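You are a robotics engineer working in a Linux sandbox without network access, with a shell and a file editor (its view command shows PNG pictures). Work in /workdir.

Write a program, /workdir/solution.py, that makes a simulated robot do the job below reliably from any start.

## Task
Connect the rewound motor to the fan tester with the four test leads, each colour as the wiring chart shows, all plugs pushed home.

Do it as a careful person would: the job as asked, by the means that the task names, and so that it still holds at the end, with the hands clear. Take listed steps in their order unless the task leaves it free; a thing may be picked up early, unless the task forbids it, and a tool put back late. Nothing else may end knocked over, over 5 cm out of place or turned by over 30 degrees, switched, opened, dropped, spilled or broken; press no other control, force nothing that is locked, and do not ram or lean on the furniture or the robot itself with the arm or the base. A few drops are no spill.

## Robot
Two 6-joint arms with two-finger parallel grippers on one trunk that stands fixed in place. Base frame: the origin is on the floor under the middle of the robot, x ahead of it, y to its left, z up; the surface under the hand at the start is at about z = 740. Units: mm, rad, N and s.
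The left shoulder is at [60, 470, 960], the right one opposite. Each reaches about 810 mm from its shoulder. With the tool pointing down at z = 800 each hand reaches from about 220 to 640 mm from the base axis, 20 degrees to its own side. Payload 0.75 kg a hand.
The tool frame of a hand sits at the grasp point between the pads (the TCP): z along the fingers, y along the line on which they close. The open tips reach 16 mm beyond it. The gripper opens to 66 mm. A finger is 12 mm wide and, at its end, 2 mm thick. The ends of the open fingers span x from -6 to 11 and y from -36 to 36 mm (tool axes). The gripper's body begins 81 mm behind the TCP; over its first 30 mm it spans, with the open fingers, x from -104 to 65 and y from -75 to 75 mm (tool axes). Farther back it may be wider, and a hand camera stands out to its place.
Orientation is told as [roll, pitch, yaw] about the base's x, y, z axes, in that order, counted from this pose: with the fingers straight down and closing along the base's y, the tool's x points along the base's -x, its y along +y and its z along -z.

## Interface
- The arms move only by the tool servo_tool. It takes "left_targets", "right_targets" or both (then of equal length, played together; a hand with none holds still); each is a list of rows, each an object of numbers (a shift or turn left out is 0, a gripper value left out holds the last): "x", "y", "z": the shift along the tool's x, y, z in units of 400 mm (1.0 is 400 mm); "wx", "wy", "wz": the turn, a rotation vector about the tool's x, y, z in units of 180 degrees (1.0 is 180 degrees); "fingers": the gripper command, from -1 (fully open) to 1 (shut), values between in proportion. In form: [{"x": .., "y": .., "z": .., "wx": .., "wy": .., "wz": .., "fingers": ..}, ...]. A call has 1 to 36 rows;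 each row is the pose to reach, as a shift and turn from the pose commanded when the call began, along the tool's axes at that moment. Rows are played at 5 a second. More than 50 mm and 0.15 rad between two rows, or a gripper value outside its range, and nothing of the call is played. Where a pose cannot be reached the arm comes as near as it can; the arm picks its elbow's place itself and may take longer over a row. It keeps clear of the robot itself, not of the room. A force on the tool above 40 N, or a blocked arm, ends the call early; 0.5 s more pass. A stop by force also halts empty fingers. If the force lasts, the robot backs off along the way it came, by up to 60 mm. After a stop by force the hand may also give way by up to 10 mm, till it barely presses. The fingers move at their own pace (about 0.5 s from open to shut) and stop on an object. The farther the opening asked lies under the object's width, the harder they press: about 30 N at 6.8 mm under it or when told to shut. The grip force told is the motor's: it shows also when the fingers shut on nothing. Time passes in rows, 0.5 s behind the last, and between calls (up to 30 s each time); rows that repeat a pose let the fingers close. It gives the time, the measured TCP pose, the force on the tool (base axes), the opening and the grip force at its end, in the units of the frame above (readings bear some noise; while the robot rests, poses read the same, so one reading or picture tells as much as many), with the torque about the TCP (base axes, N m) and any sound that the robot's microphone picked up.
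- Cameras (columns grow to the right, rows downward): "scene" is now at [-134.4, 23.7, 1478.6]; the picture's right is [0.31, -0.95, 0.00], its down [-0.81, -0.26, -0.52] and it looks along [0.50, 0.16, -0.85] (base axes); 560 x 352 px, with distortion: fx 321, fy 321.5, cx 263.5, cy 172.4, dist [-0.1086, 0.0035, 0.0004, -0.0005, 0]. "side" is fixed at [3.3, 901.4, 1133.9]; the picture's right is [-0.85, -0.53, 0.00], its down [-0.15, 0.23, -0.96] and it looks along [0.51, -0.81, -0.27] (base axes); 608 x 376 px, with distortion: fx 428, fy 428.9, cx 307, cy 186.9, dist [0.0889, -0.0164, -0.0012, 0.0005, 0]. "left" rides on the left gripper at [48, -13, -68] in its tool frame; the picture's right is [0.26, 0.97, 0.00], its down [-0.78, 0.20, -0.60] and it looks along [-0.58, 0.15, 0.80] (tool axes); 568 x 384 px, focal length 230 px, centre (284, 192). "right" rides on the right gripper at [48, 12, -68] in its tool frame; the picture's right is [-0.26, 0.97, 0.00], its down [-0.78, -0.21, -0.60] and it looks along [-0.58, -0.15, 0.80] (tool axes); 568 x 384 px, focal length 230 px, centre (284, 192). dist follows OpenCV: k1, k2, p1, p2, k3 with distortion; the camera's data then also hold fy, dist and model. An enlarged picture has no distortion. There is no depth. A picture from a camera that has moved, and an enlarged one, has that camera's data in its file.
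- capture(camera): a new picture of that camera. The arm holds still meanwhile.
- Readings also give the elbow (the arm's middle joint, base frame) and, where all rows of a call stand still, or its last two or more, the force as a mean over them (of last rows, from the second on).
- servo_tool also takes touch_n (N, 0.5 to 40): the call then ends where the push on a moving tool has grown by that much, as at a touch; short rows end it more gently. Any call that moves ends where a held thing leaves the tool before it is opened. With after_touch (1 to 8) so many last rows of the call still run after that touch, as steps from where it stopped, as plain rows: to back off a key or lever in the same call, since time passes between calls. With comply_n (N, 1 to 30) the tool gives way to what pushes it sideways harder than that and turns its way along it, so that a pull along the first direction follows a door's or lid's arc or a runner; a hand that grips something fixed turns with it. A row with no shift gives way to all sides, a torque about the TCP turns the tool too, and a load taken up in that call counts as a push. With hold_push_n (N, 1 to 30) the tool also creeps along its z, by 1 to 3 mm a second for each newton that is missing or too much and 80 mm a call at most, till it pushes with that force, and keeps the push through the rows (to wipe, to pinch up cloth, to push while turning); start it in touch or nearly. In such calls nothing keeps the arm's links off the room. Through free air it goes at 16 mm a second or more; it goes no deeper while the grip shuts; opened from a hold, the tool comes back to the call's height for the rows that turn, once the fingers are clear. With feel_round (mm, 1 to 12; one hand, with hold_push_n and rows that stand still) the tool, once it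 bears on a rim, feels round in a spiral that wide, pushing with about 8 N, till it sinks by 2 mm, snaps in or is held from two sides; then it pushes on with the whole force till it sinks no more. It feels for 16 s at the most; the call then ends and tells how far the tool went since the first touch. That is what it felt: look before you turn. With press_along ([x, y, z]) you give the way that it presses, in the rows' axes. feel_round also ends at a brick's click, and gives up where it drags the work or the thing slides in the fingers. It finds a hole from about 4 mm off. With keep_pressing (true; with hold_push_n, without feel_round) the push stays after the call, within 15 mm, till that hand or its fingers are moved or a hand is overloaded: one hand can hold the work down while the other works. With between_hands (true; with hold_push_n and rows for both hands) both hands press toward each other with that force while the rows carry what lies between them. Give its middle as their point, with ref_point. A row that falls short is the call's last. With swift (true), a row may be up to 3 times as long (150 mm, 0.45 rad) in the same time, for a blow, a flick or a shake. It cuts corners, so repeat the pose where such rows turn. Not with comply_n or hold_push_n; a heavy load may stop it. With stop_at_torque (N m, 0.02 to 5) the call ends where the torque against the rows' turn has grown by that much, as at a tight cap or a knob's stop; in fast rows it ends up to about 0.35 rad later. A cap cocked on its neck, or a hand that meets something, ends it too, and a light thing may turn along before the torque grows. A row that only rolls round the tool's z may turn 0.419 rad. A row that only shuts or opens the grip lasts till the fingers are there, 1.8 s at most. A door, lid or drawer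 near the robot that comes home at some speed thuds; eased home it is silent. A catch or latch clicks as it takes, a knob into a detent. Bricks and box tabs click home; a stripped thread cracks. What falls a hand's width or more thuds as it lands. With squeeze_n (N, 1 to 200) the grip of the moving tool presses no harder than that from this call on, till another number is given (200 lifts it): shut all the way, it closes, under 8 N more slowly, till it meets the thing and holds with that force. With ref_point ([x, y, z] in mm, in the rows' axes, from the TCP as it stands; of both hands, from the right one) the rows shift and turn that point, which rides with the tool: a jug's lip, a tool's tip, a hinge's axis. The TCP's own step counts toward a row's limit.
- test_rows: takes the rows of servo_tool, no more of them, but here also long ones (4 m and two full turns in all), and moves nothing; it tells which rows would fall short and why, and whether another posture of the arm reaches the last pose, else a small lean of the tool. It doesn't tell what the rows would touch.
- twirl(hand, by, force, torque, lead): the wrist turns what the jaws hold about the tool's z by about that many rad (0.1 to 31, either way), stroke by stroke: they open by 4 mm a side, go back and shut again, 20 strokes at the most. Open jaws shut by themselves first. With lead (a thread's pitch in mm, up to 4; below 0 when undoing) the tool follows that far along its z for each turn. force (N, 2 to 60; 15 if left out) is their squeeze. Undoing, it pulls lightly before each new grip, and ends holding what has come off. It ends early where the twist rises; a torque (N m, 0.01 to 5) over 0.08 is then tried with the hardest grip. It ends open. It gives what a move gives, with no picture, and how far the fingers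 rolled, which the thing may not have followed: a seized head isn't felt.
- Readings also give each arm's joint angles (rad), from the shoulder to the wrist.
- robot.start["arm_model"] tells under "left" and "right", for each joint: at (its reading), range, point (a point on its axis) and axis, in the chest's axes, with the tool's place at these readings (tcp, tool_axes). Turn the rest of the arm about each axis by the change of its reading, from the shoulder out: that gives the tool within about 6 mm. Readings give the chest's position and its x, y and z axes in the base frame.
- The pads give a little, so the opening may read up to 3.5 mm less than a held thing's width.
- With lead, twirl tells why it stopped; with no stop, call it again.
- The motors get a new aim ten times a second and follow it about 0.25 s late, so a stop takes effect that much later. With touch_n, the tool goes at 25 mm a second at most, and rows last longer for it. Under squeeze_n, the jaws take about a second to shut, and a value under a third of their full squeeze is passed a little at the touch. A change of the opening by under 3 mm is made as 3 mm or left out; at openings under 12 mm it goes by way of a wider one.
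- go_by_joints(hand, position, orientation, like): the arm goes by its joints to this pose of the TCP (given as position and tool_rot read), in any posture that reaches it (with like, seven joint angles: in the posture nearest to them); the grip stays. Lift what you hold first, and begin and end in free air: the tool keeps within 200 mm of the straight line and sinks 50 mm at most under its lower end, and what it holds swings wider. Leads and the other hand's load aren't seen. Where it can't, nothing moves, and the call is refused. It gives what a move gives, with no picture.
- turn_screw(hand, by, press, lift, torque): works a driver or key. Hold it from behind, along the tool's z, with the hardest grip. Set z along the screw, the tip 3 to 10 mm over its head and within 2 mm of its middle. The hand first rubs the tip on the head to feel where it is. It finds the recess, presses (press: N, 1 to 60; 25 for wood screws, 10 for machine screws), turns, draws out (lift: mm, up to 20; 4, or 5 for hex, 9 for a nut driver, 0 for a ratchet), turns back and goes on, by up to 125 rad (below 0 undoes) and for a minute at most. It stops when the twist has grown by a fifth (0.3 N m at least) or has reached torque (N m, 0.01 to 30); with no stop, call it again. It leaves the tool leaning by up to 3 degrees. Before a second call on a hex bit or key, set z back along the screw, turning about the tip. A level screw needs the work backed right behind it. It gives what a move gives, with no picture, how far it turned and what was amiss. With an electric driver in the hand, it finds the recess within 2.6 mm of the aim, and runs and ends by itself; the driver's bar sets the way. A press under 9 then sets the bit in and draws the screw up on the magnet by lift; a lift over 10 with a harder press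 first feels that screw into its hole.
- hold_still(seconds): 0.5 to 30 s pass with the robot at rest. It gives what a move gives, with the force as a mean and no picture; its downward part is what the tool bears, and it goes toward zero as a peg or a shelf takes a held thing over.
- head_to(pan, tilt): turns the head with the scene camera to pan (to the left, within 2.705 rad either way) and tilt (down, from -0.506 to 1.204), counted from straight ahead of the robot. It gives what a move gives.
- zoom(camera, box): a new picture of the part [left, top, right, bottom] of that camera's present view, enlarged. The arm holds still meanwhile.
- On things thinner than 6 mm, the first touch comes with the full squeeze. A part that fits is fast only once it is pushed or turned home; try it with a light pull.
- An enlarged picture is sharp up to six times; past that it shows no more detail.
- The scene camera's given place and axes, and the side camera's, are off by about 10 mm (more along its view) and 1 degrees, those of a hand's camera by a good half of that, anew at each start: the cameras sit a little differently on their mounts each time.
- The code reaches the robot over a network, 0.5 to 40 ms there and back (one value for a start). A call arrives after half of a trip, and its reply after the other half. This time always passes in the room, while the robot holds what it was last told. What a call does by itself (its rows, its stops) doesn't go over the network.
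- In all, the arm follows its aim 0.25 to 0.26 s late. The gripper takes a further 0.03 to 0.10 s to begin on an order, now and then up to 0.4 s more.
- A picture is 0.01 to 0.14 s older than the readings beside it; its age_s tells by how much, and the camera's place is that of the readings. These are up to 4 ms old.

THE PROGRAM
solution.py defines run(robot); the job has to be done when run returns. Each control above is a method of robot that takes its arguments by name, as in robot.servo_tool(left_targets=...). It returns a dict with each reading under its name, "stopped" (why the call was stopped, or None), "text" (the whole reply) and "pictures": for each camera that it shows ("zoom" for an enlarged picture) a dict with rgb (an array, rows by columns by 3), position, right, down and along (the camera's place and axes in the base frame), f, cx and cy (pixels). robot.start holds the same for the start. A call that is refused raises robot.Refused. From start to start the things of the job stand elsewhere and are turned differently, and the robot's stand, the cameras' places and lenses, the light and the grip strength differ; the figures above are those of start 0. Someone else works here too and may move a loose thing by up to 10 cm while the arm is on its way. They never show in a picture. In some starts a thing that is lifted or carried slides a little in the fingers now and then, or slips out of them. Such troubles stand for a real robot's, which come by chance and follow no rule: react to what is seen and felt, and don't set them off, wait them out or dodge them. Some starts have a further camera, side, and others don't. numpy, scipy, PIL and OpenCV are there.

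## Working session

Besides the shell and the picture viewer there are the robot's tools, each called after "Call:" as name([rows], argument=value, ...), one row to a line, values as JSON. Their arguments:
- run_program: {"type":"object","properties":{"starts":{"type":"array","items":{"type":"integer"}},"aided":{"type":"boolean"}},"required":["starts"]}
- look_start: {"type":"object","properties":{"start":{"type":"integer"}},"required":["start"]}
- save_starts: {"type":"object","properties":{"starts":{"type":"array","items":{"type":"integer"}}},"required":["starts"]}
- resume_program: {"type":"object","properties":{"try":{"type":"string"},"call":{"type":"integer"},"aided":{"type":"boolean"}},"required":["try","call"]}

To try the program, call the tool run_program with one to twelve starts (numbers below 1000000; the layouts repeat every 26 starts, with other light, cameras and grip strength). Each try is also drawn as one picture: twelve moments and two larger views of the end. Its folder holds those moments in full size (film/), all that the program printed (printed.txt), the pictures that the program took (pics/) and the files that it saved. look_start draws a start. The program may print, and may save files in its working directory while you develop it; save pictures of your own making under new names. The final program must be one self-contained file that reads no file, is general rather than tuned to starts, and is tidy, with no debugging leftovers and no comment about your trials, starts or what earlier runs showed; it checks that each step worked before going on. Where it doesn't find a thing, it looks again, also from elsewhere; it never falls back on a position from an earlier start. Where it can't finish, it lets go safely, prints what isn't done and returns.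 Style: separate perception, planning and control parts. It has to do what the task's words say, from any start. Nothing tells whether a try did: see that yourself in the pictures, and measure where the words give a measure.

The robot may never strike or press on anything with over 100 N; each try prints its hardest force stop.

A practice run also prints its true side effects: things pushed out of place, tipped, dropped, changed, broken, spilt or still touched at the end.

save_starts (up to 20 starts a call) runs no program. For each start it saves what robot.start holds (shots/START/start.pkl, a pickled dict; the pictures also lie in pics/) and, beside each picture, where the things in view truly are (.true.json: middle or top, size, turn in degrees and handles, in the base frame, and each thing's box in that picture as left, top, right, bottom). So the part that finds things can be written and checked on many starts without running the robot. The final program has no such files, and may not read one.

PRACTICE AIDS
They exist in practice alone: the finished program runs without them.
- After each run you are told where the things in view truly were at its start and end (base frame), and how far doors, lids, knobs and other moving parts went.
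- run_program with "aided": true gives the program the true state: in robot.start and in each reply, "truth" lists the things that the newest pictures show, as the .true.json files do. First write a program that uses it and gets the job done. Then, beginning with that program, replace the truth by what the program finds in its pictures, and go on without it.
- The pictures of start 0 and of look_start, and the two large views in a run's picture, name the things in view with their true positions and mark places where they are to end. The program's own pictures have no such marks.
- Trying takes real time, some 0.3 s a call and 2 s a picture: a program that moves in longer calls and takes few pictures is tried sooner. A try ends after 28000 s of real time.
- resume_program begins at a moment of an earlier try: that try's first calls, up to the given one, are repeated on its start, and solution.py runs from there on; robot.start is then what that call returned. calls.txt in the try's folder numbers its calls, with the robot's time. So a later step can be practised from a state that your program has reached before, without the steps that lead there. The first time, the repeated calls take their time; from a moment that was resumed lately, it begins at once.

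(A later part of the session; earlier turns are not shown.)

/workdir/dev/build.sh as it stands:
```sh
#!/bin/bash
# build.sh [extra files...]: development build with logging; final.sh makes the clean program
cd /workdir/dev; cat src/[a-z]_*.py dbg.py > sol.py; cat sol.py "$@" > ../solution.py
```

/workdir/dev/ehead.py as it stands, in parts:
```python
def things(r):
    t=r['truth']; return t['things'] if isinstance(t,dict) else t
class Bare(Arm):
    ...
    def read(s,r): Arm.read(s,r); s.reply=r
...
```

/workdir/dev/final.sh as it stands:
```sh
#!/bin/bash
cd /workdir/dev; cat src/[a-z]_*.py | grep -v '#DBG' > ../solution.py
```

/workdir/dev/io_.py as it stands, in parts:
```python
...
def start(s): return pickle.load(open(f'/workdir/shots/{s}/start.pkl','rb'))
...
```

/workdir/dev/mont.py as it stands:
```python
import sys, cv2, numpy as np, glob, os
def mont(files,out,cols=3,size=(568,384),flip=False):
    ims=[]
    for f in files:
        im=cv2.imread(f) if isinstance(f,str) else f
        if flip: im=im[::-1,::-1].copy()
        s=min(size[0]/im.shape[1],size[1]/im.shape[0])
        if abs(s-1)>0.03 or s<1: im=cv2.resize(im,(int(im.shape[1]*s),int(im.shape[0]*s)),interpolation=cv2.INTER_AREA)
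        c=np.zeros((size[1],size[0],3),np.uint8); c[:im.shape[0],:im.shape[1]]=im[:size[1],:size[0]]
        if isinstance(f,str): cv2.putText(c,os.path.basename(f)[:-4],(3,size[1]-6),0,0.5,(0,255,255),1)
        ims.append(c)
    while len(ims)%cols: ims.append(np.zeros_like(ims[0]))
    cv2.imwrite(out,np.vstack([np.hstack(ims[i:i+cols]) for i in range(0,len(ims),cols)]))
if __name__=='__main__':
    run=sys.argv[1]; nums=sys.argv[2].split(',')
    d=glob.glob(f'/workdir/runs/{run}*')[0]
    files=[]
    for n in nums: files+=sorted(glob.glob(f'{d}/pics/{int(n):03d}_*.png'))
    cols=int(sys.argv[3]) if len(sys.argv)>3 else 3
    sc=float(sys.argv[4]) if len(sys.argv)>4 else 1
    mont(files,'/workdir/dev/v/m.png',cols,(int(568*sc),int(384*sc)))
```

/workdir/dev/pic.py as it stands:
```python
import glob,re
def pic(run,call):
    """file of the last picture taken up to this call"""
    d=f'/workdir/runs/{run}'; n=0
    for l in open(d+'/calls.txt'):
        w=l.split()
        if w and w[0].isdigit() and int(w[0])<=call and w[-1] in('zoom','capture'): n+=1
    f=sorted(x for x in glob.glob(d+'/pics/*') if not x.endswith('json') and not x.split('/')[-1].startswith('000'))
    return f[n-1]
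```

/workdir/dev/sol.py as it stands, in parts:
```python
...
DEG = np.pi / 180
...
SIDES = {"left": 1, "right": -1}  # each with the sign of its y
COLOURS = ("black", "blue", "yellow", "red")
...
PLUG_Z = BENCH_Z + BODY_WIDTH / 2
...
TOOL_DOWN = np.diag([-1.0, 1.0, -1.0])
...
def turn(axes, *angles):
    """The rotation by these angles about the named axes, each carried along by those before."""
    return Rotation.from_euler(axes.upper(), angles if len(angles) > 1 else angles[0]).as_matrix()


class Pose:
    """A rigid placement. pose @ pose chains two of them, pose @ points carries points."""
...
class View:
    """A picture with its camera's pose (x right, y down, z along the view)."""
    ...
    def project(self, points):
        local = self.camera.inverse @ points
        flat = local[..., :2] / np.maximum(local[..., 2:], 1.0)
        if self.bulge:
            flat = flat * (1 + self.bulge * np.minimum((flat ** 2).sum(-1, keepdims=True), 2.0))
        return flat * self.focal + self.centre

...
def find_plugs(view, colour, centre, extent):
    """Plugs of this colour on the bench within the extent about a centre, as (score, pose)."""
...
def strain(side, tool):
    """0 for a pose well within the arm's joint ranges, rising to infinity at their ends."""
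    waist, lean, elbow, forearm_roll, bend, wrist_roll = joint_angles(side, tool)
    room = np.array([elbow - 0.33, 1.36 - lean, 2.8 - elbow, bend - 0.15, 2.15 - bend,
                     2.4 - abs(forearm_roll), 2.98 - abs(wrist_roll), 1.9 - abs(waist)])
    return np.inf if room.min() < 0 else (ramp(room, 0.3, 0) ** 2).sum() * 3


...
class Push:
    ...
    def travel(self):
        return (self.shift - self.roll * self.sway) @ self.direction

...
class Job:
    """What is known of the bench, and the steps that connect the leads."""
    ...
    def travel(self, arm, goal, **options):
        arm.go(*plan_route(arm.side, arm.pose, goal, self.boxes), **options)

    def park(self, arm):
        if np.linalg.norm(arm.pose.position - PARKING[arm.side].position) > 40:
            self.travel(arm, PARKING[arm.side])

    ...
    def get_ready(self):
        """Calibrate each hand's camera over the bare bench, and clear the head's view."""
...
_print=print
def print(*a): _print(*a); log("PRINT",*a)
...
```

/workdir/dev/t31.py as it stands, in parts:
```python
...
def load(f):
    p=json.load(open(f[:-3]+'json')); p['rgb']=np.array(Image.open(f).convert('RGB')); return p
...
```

View /workdir/runs/053_start3/film.png

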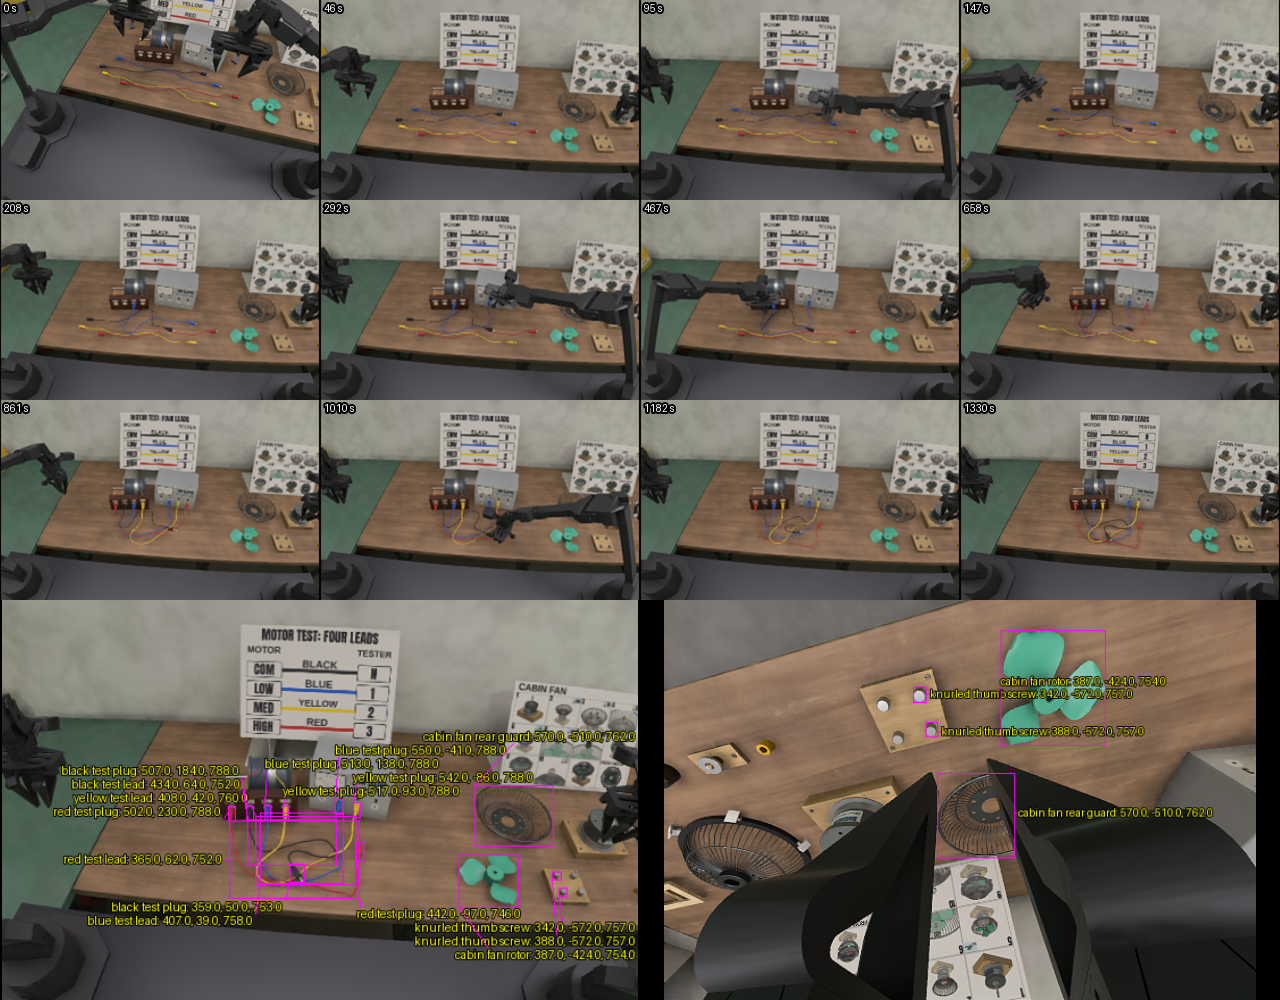

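```bash
cd /workdir/runs/053_start3; awk '/call 181/{f=1} /CHOICE black motor/{f=0} f' log.txt | grep -vE "land |^lying (red|yel)|^track" | cut -c1-190 | head -70; sed -n '181,200p' calls.txt; cd ../../dev; python3 - <<'E'
from pic import pic
from mont import mont
f=[pic('053_start3',c) for c in (183,184,185,197,198,597)]; print(f)
mont(f,'v/a.png',3,(520,352))
E
```

```text
CHOICE black tester 0.00 (left 35.00 0.00 0.00 0.00 False) call 181
sight ((1.29 [  7. -79.   0.] 0.00))
refit [ 423.8 -124.2  744.6] [-96.5   1.9  10.6] 0.94 46
      d036_plug
direction -1.00 9.47 1.00
cover 0.00
   stopped: stopped in row 16 (left hand): the force on the tool passed its limit at 40 N (the readings are from after the call 186
TROUBLE the left arm was stopped: stopped in row 16 (left hand): the force on the tool passed its limit at 40 N (the readings are from after the stop); the commanded pose is now the measured
PRINT Setback: the left arm was stopped: stopped in row 16 (left hand): the force on the tool passed its limit at 40 N (the readings are from after the stop); the commanded pose is now the m
lying black ((1.28 [442.5 359. ] 84.00) (1.25 [416.5 -44. ] -98.00) (0.88 [ 572.  -426.5] -175.00) (0.83 [ 391.5 -333.5] 14.50))
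CHOICE black tester 0.00 (left 30.00 5.00 0.00 0.00 False) call 194
sight ((1.29 [  3.5 -69.    0. ] 0.00))
refit [ 422.1 -117.1  740.3] [-100.9    0.     0.4] 0.70 52
      d037_plug
direction -1.00 12.37 1.00
cover 0.00
   stopped: stopped in row 16 (left hand): the force on the tool passed its limit at 40 N (the readings are from after the call 199
TROUBLE the left arm was stopped: stopped in row 16 (left hand): the force on the tool passed its limit at 40 N (the readings are from after the stop); the commanded pose is now the measured
PRINT Setback: the left arm was stopped: stopped in row 16 (left hand): the force on the tool passed its limit at 40 N (the readings are from after the stop); the commanded pose is now the m
lying black ((1.28 [441.5 355.5] 86.50) (1.25 [415.5 -43. ] -105.50) (0.86 [ 572.  -426.5] -175.00) (0.84 [ 391.5 -333.5] 14.50) (0.82 [250.  453.5] 94.00))
CHOICE black tester 0.00 (right 15.00 0.00 180.00 28.00 True) call 205
sight ((1.25 [ -4.5 -12.    0. ] 0.00))
refit [410.1 -54.3 743.7] [-104.4   -2.1   -3.8] 0.82 71
      d038_plug
direction 1.00 0.29 0.96
cover 0.00
refit [409.5 -42.3 738.6] [-103.4   -0.2   -0.3] 0.91 71
      d039_plug
direction 1.00 0.27 1.00
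refit [409.  -38.5 739. ] [-103.2   -0.2   -2. ] 0.97 74
      d040_plug
  edge [ 0.5  0.9 -0.2] [-0.2 -0.1  0.3]
refit [409.2 -36.1 740.1] [-102.8   -0.2   -3.3] 0.85 56
      d041_plug
astride -2.13 2.05 5.08 [-0.5 -1.1 10.8]
refit [408.4 -43.6 740. ] [-105.7    2.7   -1. ] 0.82 91
      d042_plug
  edge [ 1.7 -1.8 11.4] [ 0.6 -0.9  0.3]
  edge [0.1 0.  0.1] [-0.1 -0.1  0.2]
refit [408.1 -40.4 739.8] [-105.9    1.6   -3. ] 0.73 38
      d043_plug
astride 1.34 1.76 5.81 [-6.8 -7.2  9.2]
refit [409.9 -42.5 739.5] [-105.5   10.3   -0.8] 0.81 89
      d044_plug
  edge [ 4.2  3.1 13.8] [ 0.7 -1.2  0. ]
  edge [-0.8 -0.6 -1.1] [0.  0.2 0.1]
refit [409.5 -36.3 737.7] [-106.8    0.2   -0.2] 0.79 55
      d045_plug
astride 3.16 1.89 8.00 [-6.4 -6.3  8.7]
TROUBLE the fingers did not get astride the black plug call 235
PRINT Setback: the fingers did not get astride the black plug.
lying black ((1.28 [441.5 356.5] 86.50) (1.25 [414. -46.] -108.00) (0.86 [ 574.5 -426.5] -170.00) (0.84 [ 391.5 -333.5] 14.50))
181 307.0 s zoom
182 316.9 s servo_tool
183 320.8 s servo_tool
184 320.8 s zoom
185 320.9 s zoom
186 325.1 s servo_tool
187 326.9 s servo_tool
188 328.4 s servo_tool
189 336.2 s servo_tool
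190 341.5 s servo_tool
191 341.5 s zoom
192 342.2 s zoom
193 343.0 s zoom
194 343.0 s zoom
195 352.6 s servo_tool
196 356.4 s servo_tool
197 356.4 s zoom
198 356.5 s zoom
199 360.7 s servo_tool
200 368.5 s servo_tool
['/workdir/runs/053_start3/pics/210_zoom.png', '/workdir/runs/053_start3/pics/214_zoom.png', '/workdir/runs/053_start3/pics/215_zoom.png', '/workdir/runs/053_start3/pics/229_zoom.png', '/workdir/runs/053_start3/pics/230_zoom.png', '/workdir/runs/053_start3/pics/647_zoom.png']
```

View /workdir/dev/v/a.png

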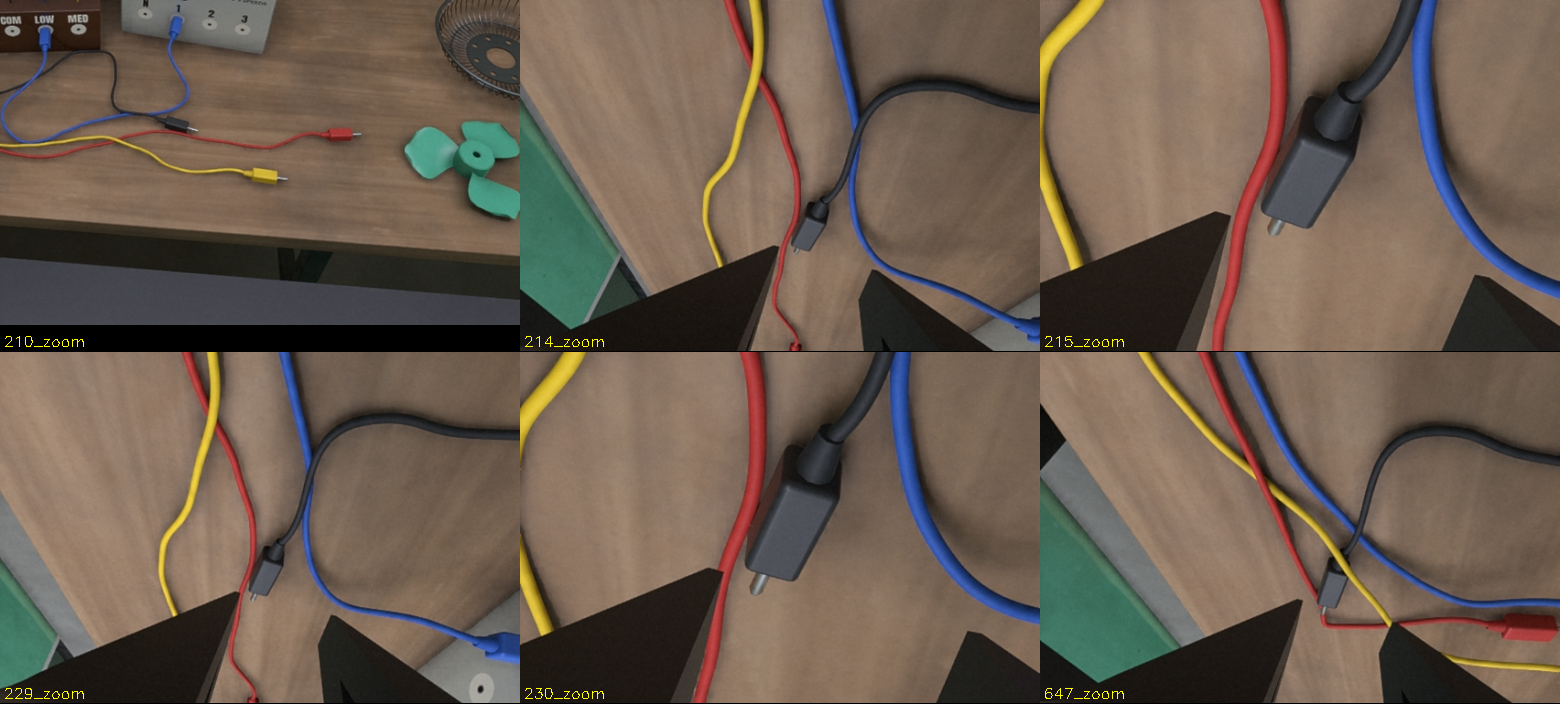

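```bash
cd /workdir/dev; cat > e19.py <<'E'
import pickle
def run(robot):
    job=Job(robot); job.get_ready(); out={'truth':[], 'views':[]}
    rng=np.random.default_rng(1)
    for side,sg in SIDES.items():
        a=job.arms[side]
        for x,y,z,h,t,r in ((380,330,900,0,0,0),(380,330,900,0,25,0),(340,330,880,90,20,0),(340,330,880,45,30,0),(380,200,900,0,35,20),(380,200,900,0,15,-25),
                            (380,200,900,-45,20,0),(380,200,880,-90,20,0),(380,100,900,-90,35,0),(380,30,880,-90,35,0),(330,100,900,0,20,0),(330,100,900,-45,0,0),(330,200,900,90,0,0),(300,400,950,0,0,0)):
            pose=Pose((x,y*sg,z),turn('zxy',h*sg*DEG,r*sg*DEG,-t*DEG)@TOOL_DOWN)
            if strain(side,pose)==np.inf: _print('skip',side,x,y,h,t); continue
            try: job.travel(a,pose)
            except Setback as e: _print(e); continue
            rep=robot.hold_still(seconds=0.5); a.read(rep)
            c=robot.capture(camera=side)
            out['views'].append(dict(side=side,pic=c['pictures'][side],reading=(a.reading.position,a.reading.axes),mount=(a.mount.position,a.mount.axes),q=rep[side+'_joint angles'],cmd=(x,y*sg,z,h*sg,t,r*sg)))
            out['truth']+=things(c)
        job.park(a)
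    out['model']=robot.start['arm_model']
    pickle.dump(out,open('cal.pkl','wb'))
E
./build.sh ehead.py e19.py
```

```text
(no output)
```

Call:
run_program(starts=[3,4,16], aided=true)

```text
start 3: the program ran to its end; ended at 194 s after 92 calls; force stops 0; side effects: none; picture: runs/054_start3/film.png
truly, at the start (base frame, mm): yellow test lead middle [371.0, 111.0, 743.0]; yellow test plug middle [388.0, 383.0, 746.0], turned -9.0 degrees; yellow test plug middle [345.0, -158.0, 746.0], turned -178.0 degrees; black test lead middle [468.0, 157.0, 743.0]; black test plug middle [428.0, 415.0, 746.0], turned 126.0 degrees; black test plug middle [509.0, -99.0, 746.0], turned -35.0 degrees; red test lead middle [382.0, 8.0, 743.0]; red test plug middle [356.0, 277.0, 746.0], turned -100.0 degrees; red test plug middle [415.0, -260.0, 746.0], turned -32.0 degrees; blue test lead middle [476.0, 91.0, 743.0]; blue test plug middle [503.0, 350.0, 746.0], turned -77.0 degrees; blue test plug middle [456.0, -167.0, 746.0], turned -121.0 degrees; rewound motor middle [596.0, 171.0, 805.0], turned -83.0 degrees; fan tester middle [624.0, -74.0, 815.0], turned -98.0 degrees
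truly, at the end (base frame, mm): yellow test lead middle [371.0, 111.0, 743.0]; yellow test plug middle [388.0, 383.0, 746.0], turned -9.0 degrees; yellow test plug middle [345.0, -158.0, 746.0], turned -178.0 degrees; black test lead middle [468.0, 157.0, 743.0]; black test plug middle [428.0, 415.0, 746.0], turned 126.0 degrees; black test plug middle [509.0, -99.0, 746.0], turned -35.0 degrees; red test lead middle [382.0, 8.0, 743.0]; red test plug middle [356.0, 277.0, 746.0], turned -100.0 degrees; red test plug middle [415.0, -260.0, 746.0], turned -32.0 degrees; blue test lead middle [476.0, 91.0, 743.0]; blue test plug middle [503.0, 350.0, 746.0], turned -77.0 degrees; blue test plug middle [456.0, -167.0, 746.0], turned -121.0 degrees; knurled thumb screw middle [342.0, -572.0, 757.0], turned -90.0 degrees; knurled thumb screw middle [388.0, -572.0, 757.0], turned -90.0 degrees; cabin fan rotor middle [387.0, -424.0, 754.0], turned -50.0 degrees; cabin fan rear guard middle [570.0, -510.0, 762.0], turned -78.0 degrees

start 4: the program ran to its end; ended at 198 s after 93 calls; force stops 0; side effects: none; picture: runs/054_start4/film.png
truly, at the start (base frame, mm): yellow test lead middle [338.0, 212.0, 743.0]; yellow test plug middle [373.0, 481.0, 746.0], turned -33.0 degrees; yellow test plug middle [304.0, -58.0, 746.0], turned -40.0 degrees; black test lead middle [390.0, 100.0, 743.0]; black test plug middle [389.0, 360.0, 746.0], turned -96.0 degrees; black test plug middle [393.0, -160.0, 746.0], turned -27.0 degrees; red test lead middle [416.0, 162.0, 743.0]; red test plug middle [408.0, 435.0, 746.0], turned -119.0 degrees; red test plug middle [426.0, -109.0, 746.0], turned -22.0 degrees; blue test lead middle [504.0, 85.0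, 743.0]; blue test plug middle [455.0, 341.0, 746.0], turned -140.0 degrees; blue test plug middle [555.0, -169.0, 746.0], turned -7.0 degrees; cabin fan rotor middle [387.0, -324.0, 754.0], turned -50.0 degrees; fan tester middle [621.0, 28.0, 815.0], turned -98.0 degrees
truly, at the end (base frame, mm): yellow test lead middle [338.0, 212.0, 743.0]; yellow test plug middle [373.0, 481.0, 746.0], turned -33.0 degrees; yellow test plug middle [304.0, -58.0, 746.0], turned -40.0 degrees; black test lead middle [390.0, 100.0, 743.0]; black test plug middle [389.0, 360.0, 746.0], turned -96.0 degrees; black test plug middle [393.0, -160.0, 746.0], turned -27.0 degrees; red test lead middle [416.0, 162.0, 743.0]; red test plug middle [408.0, 435.0, 746.0], turned -119.0 degrees; red test plug middle [426.0, -109.0, 746.0], turned -22.0 degrees; blue test lead middle [504.0, 85.0, 743.0]; blue test plug middle [455.0, 341.0, 746.0], turned -140.0 degrees; blue test plug middle [555.0, -169.0, 746.0], turned -7.0 degrees; knurled thumb screw middle [342.0, -472.0, 757.0], turned -90.0 degrees; knurled thumb screw middle [388.0, -472.0, 757.0], turned -90.0 degrees; cabin fan rotor middle [387.0, -324.0, 754.0], turned -50.0 degrees; cabin fan rear guard middle [570.0, -410.0, 762.0], turned -78.0 degrees

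start 16: the program ran to its end; ended at 198 s after 93 calls; force stops 0; side effects: none; picture: runs/054_start16/film.png
truly, at the start (base frame, mm): yellow test lead middle [248.0, 92.0, 743.0]; yellow test plug middle [252.0, 364.0, 746.0], turned -26.0 degrees; yellow test plug middle [245.0, -180.0, 746.0], turned -33.0 degrees; black test lead middle [407.0, 56.0, 743.0]; black test plug middle [342.0, 309.0, 746.0], turned 0.0 degrees; black test plug middle [479.0, -192.0, 747.0], turned -72.0 degrees; red test lead middle [462.0, 4.0, 743.0]; red test plug middle [452.0, 277.0, 746.0], turned -122.0 degrees; red test plug middle [474.0, -267.0, 746.0], turned 27.0 degrees; blue test lead middle [357.0, 50.0, 743.0]; blue test plug middle [419.0, 303.0, 746.0], turned 174.0 degrees; blue test plug middle [323.0, -205.0, 746.0], turned -12.0 degrees; fan tester middle [590.0, -26.0, 815.0], turned -94.0 degrees; rewound motor middle [578.0, 211.0, 805.0], turned -92.0 degrees; cabin fan rotor middle [337.0, -374.0, 754.0], turned -50.0 degrees
truly, at the end (base frame, mm): yellow test lead middle [248.0, 92.0, 743.0]; yellow test plug middle [252.0, 364.0, 746.0], turned -26.0 degrees; yellow test plug middle [245.0, -180.0, 746.0], turned -33.0 degrees; black test lead middle [407.0, 56.0, 743.0]; black test plug middle [342.0, 309.0, 746.0], turned 0.0 degrees; black test plug middle [479.0, -192.0, 747.0], turned -72.0 degrees; red test lead middle [462.0, 4.0, 743.0]; red test plug middle [452.0, 277.0, 746.0], turned -122.0 degrees; red test plug middle [474.0, -267.0, 746.0], turned 27.0 degrees; blue test lead middle [357.0, 50.0, 743.0]; blue test plug middle [419.0, 303.0, 746.0], turned 174.0 degrees; blue test plug middle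 [323.0, -205.0, 746.0], turned -12.0 degrees; knurled thumb screw middle [338.0, -522.0, 757.0], turned -90.0 degrees; knurled thumb screw middle [292.0, -522.0, 757.0], turned -90.0 degrees; cabin fan rotor middle [337.0, -374.0, 754.0], turned -50.0 degrees; cabin fan rear guard middle [520.0, -460.0, 762.0], turned -78.0 degrees
```

```bash
cd /workdir/dev; ls -la ../runs/054_start*/cal.pkl; cat > t32.py <<'E'
from sol import *
import sol,pickle,sys
from scipy.optimize import least_squares
sol.log=lambda *a:None
for st in (3,4,16):
    D=pickle.load(open(f'/workdir/runs/054_start{st}/cal.pkl','rb'))
    T={(t['name'].split()[0],tuple(t['centre'])) for t in D['truth'] if t['name'].endswith('test plug')}
    obs=[]
    for k,v in enumerate(D['views']):
        rd,m=Pose(*v['reading']),Pose(*v['mount']); view=View(v['pic'],rd@m,rd,66.0)
        for col in COLOURS:
            for s,p in find_plugs(view,col,rd.position[:2],(300,300)):
                c=min((np.array((*c[:2],PLUG_Z)) for n,c in T if n==col),key=lambda c:np.linalg.norm(c-p.position))
                if s>0.85 and np.linalg.norm(c-p.position)<130: obs.append((k,view.project(p.position),c,p.position-c))
    D['obs']=obs
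    for v in D['views']: v['pic']={k:x for k,x in v['pic'].items() if k!='rgb'}
    pickle.dump(D,open(f'cal{st}.pkl','wb'))
    for k,v in enumerate(D['views']): print(st,v['side'],v['cmd'],*[o[3][:2].round() for o in obs if o[0]==k])
E
python3 t32.py | cut -c1-170
```

```text
-rw-r--r-- 1 agent agent 18417544 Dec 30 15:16 ../runs/054_start16/cal.pkl
-rw-r--r-- 1 agent agent 18417246 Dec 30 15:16 ../runs/054_start3/cal.pkl
-rw-r--r-- 1 agent agent 18417586 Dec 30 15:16 ../runs/054_start4/cal.pkl
3 left (380, 330, 900, 0, 0, 0) [ -4. -18.] [  5. -11.] [ -0. -19.] [  7. -22.]
3 left (380, 330, 900, 0, 25, 0) [-11. -16.] [-2. -7.]
3 left (340, 330, 880, 90, 20, 0) [-18. -15.] [-14. -13.]
3 left (340, 330, 880, 45, 30, 0) [-26. -15.] [-23.  -4.] [-20. -13.]
3 left (380, 200, 900, 0, 35, 20) [-41. -22.]
3 left (380, 200, 900, 0, 15, -25) [  0. -12.]
3 left (380, 200, 900, -45, 20, 0) [-15. -13.]
3 left (380, 200, 880, -90, 20, 0)
3 left (380, 100, 900, -90, 35, 0) [ 43. -25.] [ 27. -51.]
3 left (380, 30, 880, -90, 35, 0) [ 36. -31.] [ 42. -62.] [ 19. -84.]
3 left (330, 100, 900, 0, 20, 0) [ 13. -13.] [-43. -49.] [-48. -35.] [-35. -42.] [-24. -24.]
3 left (330, 100, 900, -45, 0, 0) [ 19. -29.] [ 23. -32.]
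3 left (330, 200, 900, 90, 0, 0) [-26. -23.] [-21. -21.] [-14. -14.]
3 left (300, 400, 950, 0, 0, 0) [  7. -19.] [ 18. -17.] [ 10. -22.] [ 19. -29.]
3 right (380, -330, 900, 0, 0, 0) [-16. -16.] [ -6. -11.] [ 2. -9.]
3 right (380, -330, 900, 0, 25, 0) [-12.  -4.] [ 51. -64.] [-4. -0.] [ 5. -0.]
3 right (340, -330, 880, -90, 20, 0)
3 right (340, -330, 880, -45, 30, 0)
3 right (380, -200, 900, 0, 35, -20) [26. 22.] [26. 13.] [30.  3.]
3 right (380, -200, 900, 0, 15, 25) [-9.  3.] [-1.  2.] [ 7. -0.]
3 right (380, -200, 900, 45, 20, 0) [-1.  6.] [ 70. -59.] [5. 4.] [12.  2.]
3 right (380, -200, 880, 90, 20, 0) [-11.   2.] [ 53. -61.] [-4.  2.] [-1. -6.]
3 right (380, -100, 900, 90, 35, 0) [-3.  9.]
3 right (380, -30, 880, 90, 35, 0) [-18. -42.]
3 right (330, -100, 900, 0, 20, 0) [38. 10.] [35.  4.] [21. -2.] [ 38. -12.]
3 right (330, -100, 900, 45, 0, 0) [25.  2.] [18. -3.] [30. -8.]
3 right (330, -200, 900, -90, 0, 0) [ 5. -9.]
3 right (300, -400, 950, 0, 0, 0) [-15. -23.] [ -8. -29.]
4 left (380, 330, 900, 0, 0, 0) [21. 12.] [23.  4.] [39. 29.]
4 left (380, 330, 900, 0, 25, 0) [23.  0.] [ 26. -11.] [42. 17.] [38.  4.]
4 left (340, 330, 880, 90, 20, 0) [24.  8.] [43. 33.]
4 left (340, 330, 880, 45, 30, 0) [29. -9.] [ 35. -19.] [54. 20.] [49.  3.]
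4 left (380, 200, 900, 0, 35, 20) [51.  1.] [62. -8.] [74. 31.] [71. 17.]
4 left (380, 200, 900, 0, 15, -25)
4 left (380, 200, 900, -45, 20, 0) [43. -1.] [-9. 42.]
4 left (380, 200, 880, -90, 20, 0)
4 left (380, 100, 900, -90, 35, 0) [-76. -50.] [-34.  -7.] [-32.  16.] [ 0. 44.] [-18.  34.]
4 left (380, 30, 880, -90, 35, 0) [-74. -83.] [-30. -34.] [-13.  28.] [-11.  14.]
4 left (330, 100, 900, 0, 20, 0) [63.  0.]
4 left (330, 100, 900, -45, 0, 0) [ 10. -32.] [ 4. -9.]
4 left (330, 200, 900, 90, 0, 0) [50. 27.] [54. 38.]
4 left (300, 400, 950, 0, 0, 0) [16. 19.] [18. 11.] [35. 26.] [30. 19.]
4 right (380, -330, 900, 0, 0, 0) [19. 23.] [  -6. -108.]
4 right (380, -330, 900, 0, 25, 0)
4 right (340, -330, 880, -90, 20, 0)
4 right (340, -330, 880, -45, 30, 0)
4 right (380, -200, 900, 0, 35, -20) [-17.  -4.]
4 right (380, -200, 900, 0, 15, 25) [9. 7.] [ 8. -8.] [18.  9.]
4 right (380, -200, 900, 45, 20, 0) [ 4. 15.] [2. 0.] [ 8. 33.] [10. 15.]
4 right (380, -200, 880, 90, 20, 0) [ 3. 16.] [ 1. -1.] [ 9. 19.]
4 right (380, -100, 900, 90, 35, 0)
4 right (380, -30, 880, 90, 35, 0)
4 right (330, -100, 900, 0, 20, 0) [-11.   4.] [-22.  -2.] [-6.  2.]
4 right (330, -100, 900, 45, 0, 0) [-10.  10.] [-2. 18.] [-8.  8.]
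4 right (330, -200, 900, -90, 0, 0) [ -31. -105.]
4 right (300, -400, 950, 0, 0, 0) [30. 28.]
16 left (380, 330, 900, 0, 0, 0) [6. 2.] [7. 0.]
16 left (380, 330, 900, 0, 25, 0) [ 8. -1.] [ 7. -4.]
16 left (340, 330, 880, 90, 20, 0) [1. 8.]
16 left (340, 330, 880, 45, 30, 0)
16 left (380, 200, 900, 0, 35, 20) [14.  1.] [16. -2.]
16 left (380, 200, 900, 0, 15, -25) [8. 2.]
16 left (380, 200, 900, -45, 20, 0) [ 6. -4.]
16 left (380, 200, 880, -90, 20, 0)
16 left (380, 100, 900, -90, 35, 0) [-3. -5.] [-5. -2.]
16 left (380, 30, 880, -90, 35, 0) [-2. -7.] [-4. -4.] [-4. -2.] [-6. 12.]
16 left (330, 100, 900, 0, 20, 0) [12.  5.] [16.  7.] [16.  3.]
16 left (330, 100, 900, -45, 0, 0) [ 8. -9.] [11. -1.]
16 left (330, 200, 900, 90, 0, 0) [ 4. 10.] [ 2. 13.]
16 left (300, 400, 950, 0, 0, 0) [7. 1.] [7. 3.]
16 right (380, -330, 900, 0, 0, 0)
16 right (380, -330, 900, 0, 25, 0) [19. 24.] [ 9. 19.]
16 right (340, -330, 880, -90, 20, 0)
16 right (340, -330, 880, -45, 30, 0)
16 right (380, -200, 900, 0, 35, -20) [-22.  11.] [-26.  16.]
16 right (380, -200, 900, 0, 15, 25) [19.  3.] [99. 72.]
16 right (380, -200, 900, 45, 20, 0) [10. 16.] [82. 89.] [ 2. 15.]
16 right (380, -200, 880, 90, 20, 0) [11. 14.] [85. 85.]
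16 right (380, -100, 900, 90, 35, 0)
16 right (380, -30, 880, 90, 35, 0)
16 right (330, -100, 900, 0, 20, 0) [-20.  18.]
16 right (330, -100, 900, 45, 0, 0) [-14.  23.] [-20.  28.]
16 right (330, -200, 900, -90, 0, 0) [-6. 16.] [-8. 19.]
16 right (300, -400, 950, 0, 0, 0) [22. 40.]
```

```bash
cd /workdir/dev; ls; wc -l src/*; cat build.sh; cat final.sh
```

```text
base.py
build.sh
c1.py
c2.py
c3.py
cal16.pkl
cal3.pkl
cal4.pkl
col.py
corpus.pkl
corpus.py
curves.py
dbg.py
dm.py
e0.py
e1.py
e10.py
e11.py
e12.py
e13.py
e14.py
e15.py
e16.py
e17.py
e18.py
e19.py
e2.py
e3.py
e4.py
e5.py
e6.py
e7.py
e8.py
e9.py
ed.py
ehead.py
final.sh
fing.py
fing2.py
fing3.py
fing4.py
io_.py
lay.py
log.txt
mont.py
odd.sh
p1.py
p2.py
p3.py
p4.py
p5.py
pic.py
picks.py
pushes.py
reach.py
sol.py
sol_old.py
src
src_017
src_032
src_039
src_042
src_045
src_048
src_050
summ.py
t1.py
t10.py
t11.py
t12.py
t13.py
t14.py
t15.py
t16.py
t17.py
t18.py
t19.py
t2.py
t20.py
t21.py
t22.py
t23.py
t24.py
t25.py
t26.py
t27.py
t28.py
t29.py
t3.py
t30.py
t31.py
t32.py
t4.py
t5.py
t6.py
t7.py
t8.py
t9.py
v
  138 src/a_head.py
  197 src/b_view.py
  192 src/c_plug.py
  181 src/d_panel.py
   79 src/e_chart.py
   40 src/h_kin.py
  322 src/i_plan.py
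  222 src/m_arm.py
  290 src/p_skills.py
  363 src/t_job.py
 2024 total
#!/bin/bash
# build.sh [extra files...]: development build with logging; final.sh makes the clean program
cd /workdir/dev; cat src/[a-z]_*.py dbg.py > sol.py; cat sol.py "$@" > ../solution.py
#!/bin/bash
cd /workdir/dev; cat src/[a-z]_*.py | grep -v '#DBG' > ../solution.py
```

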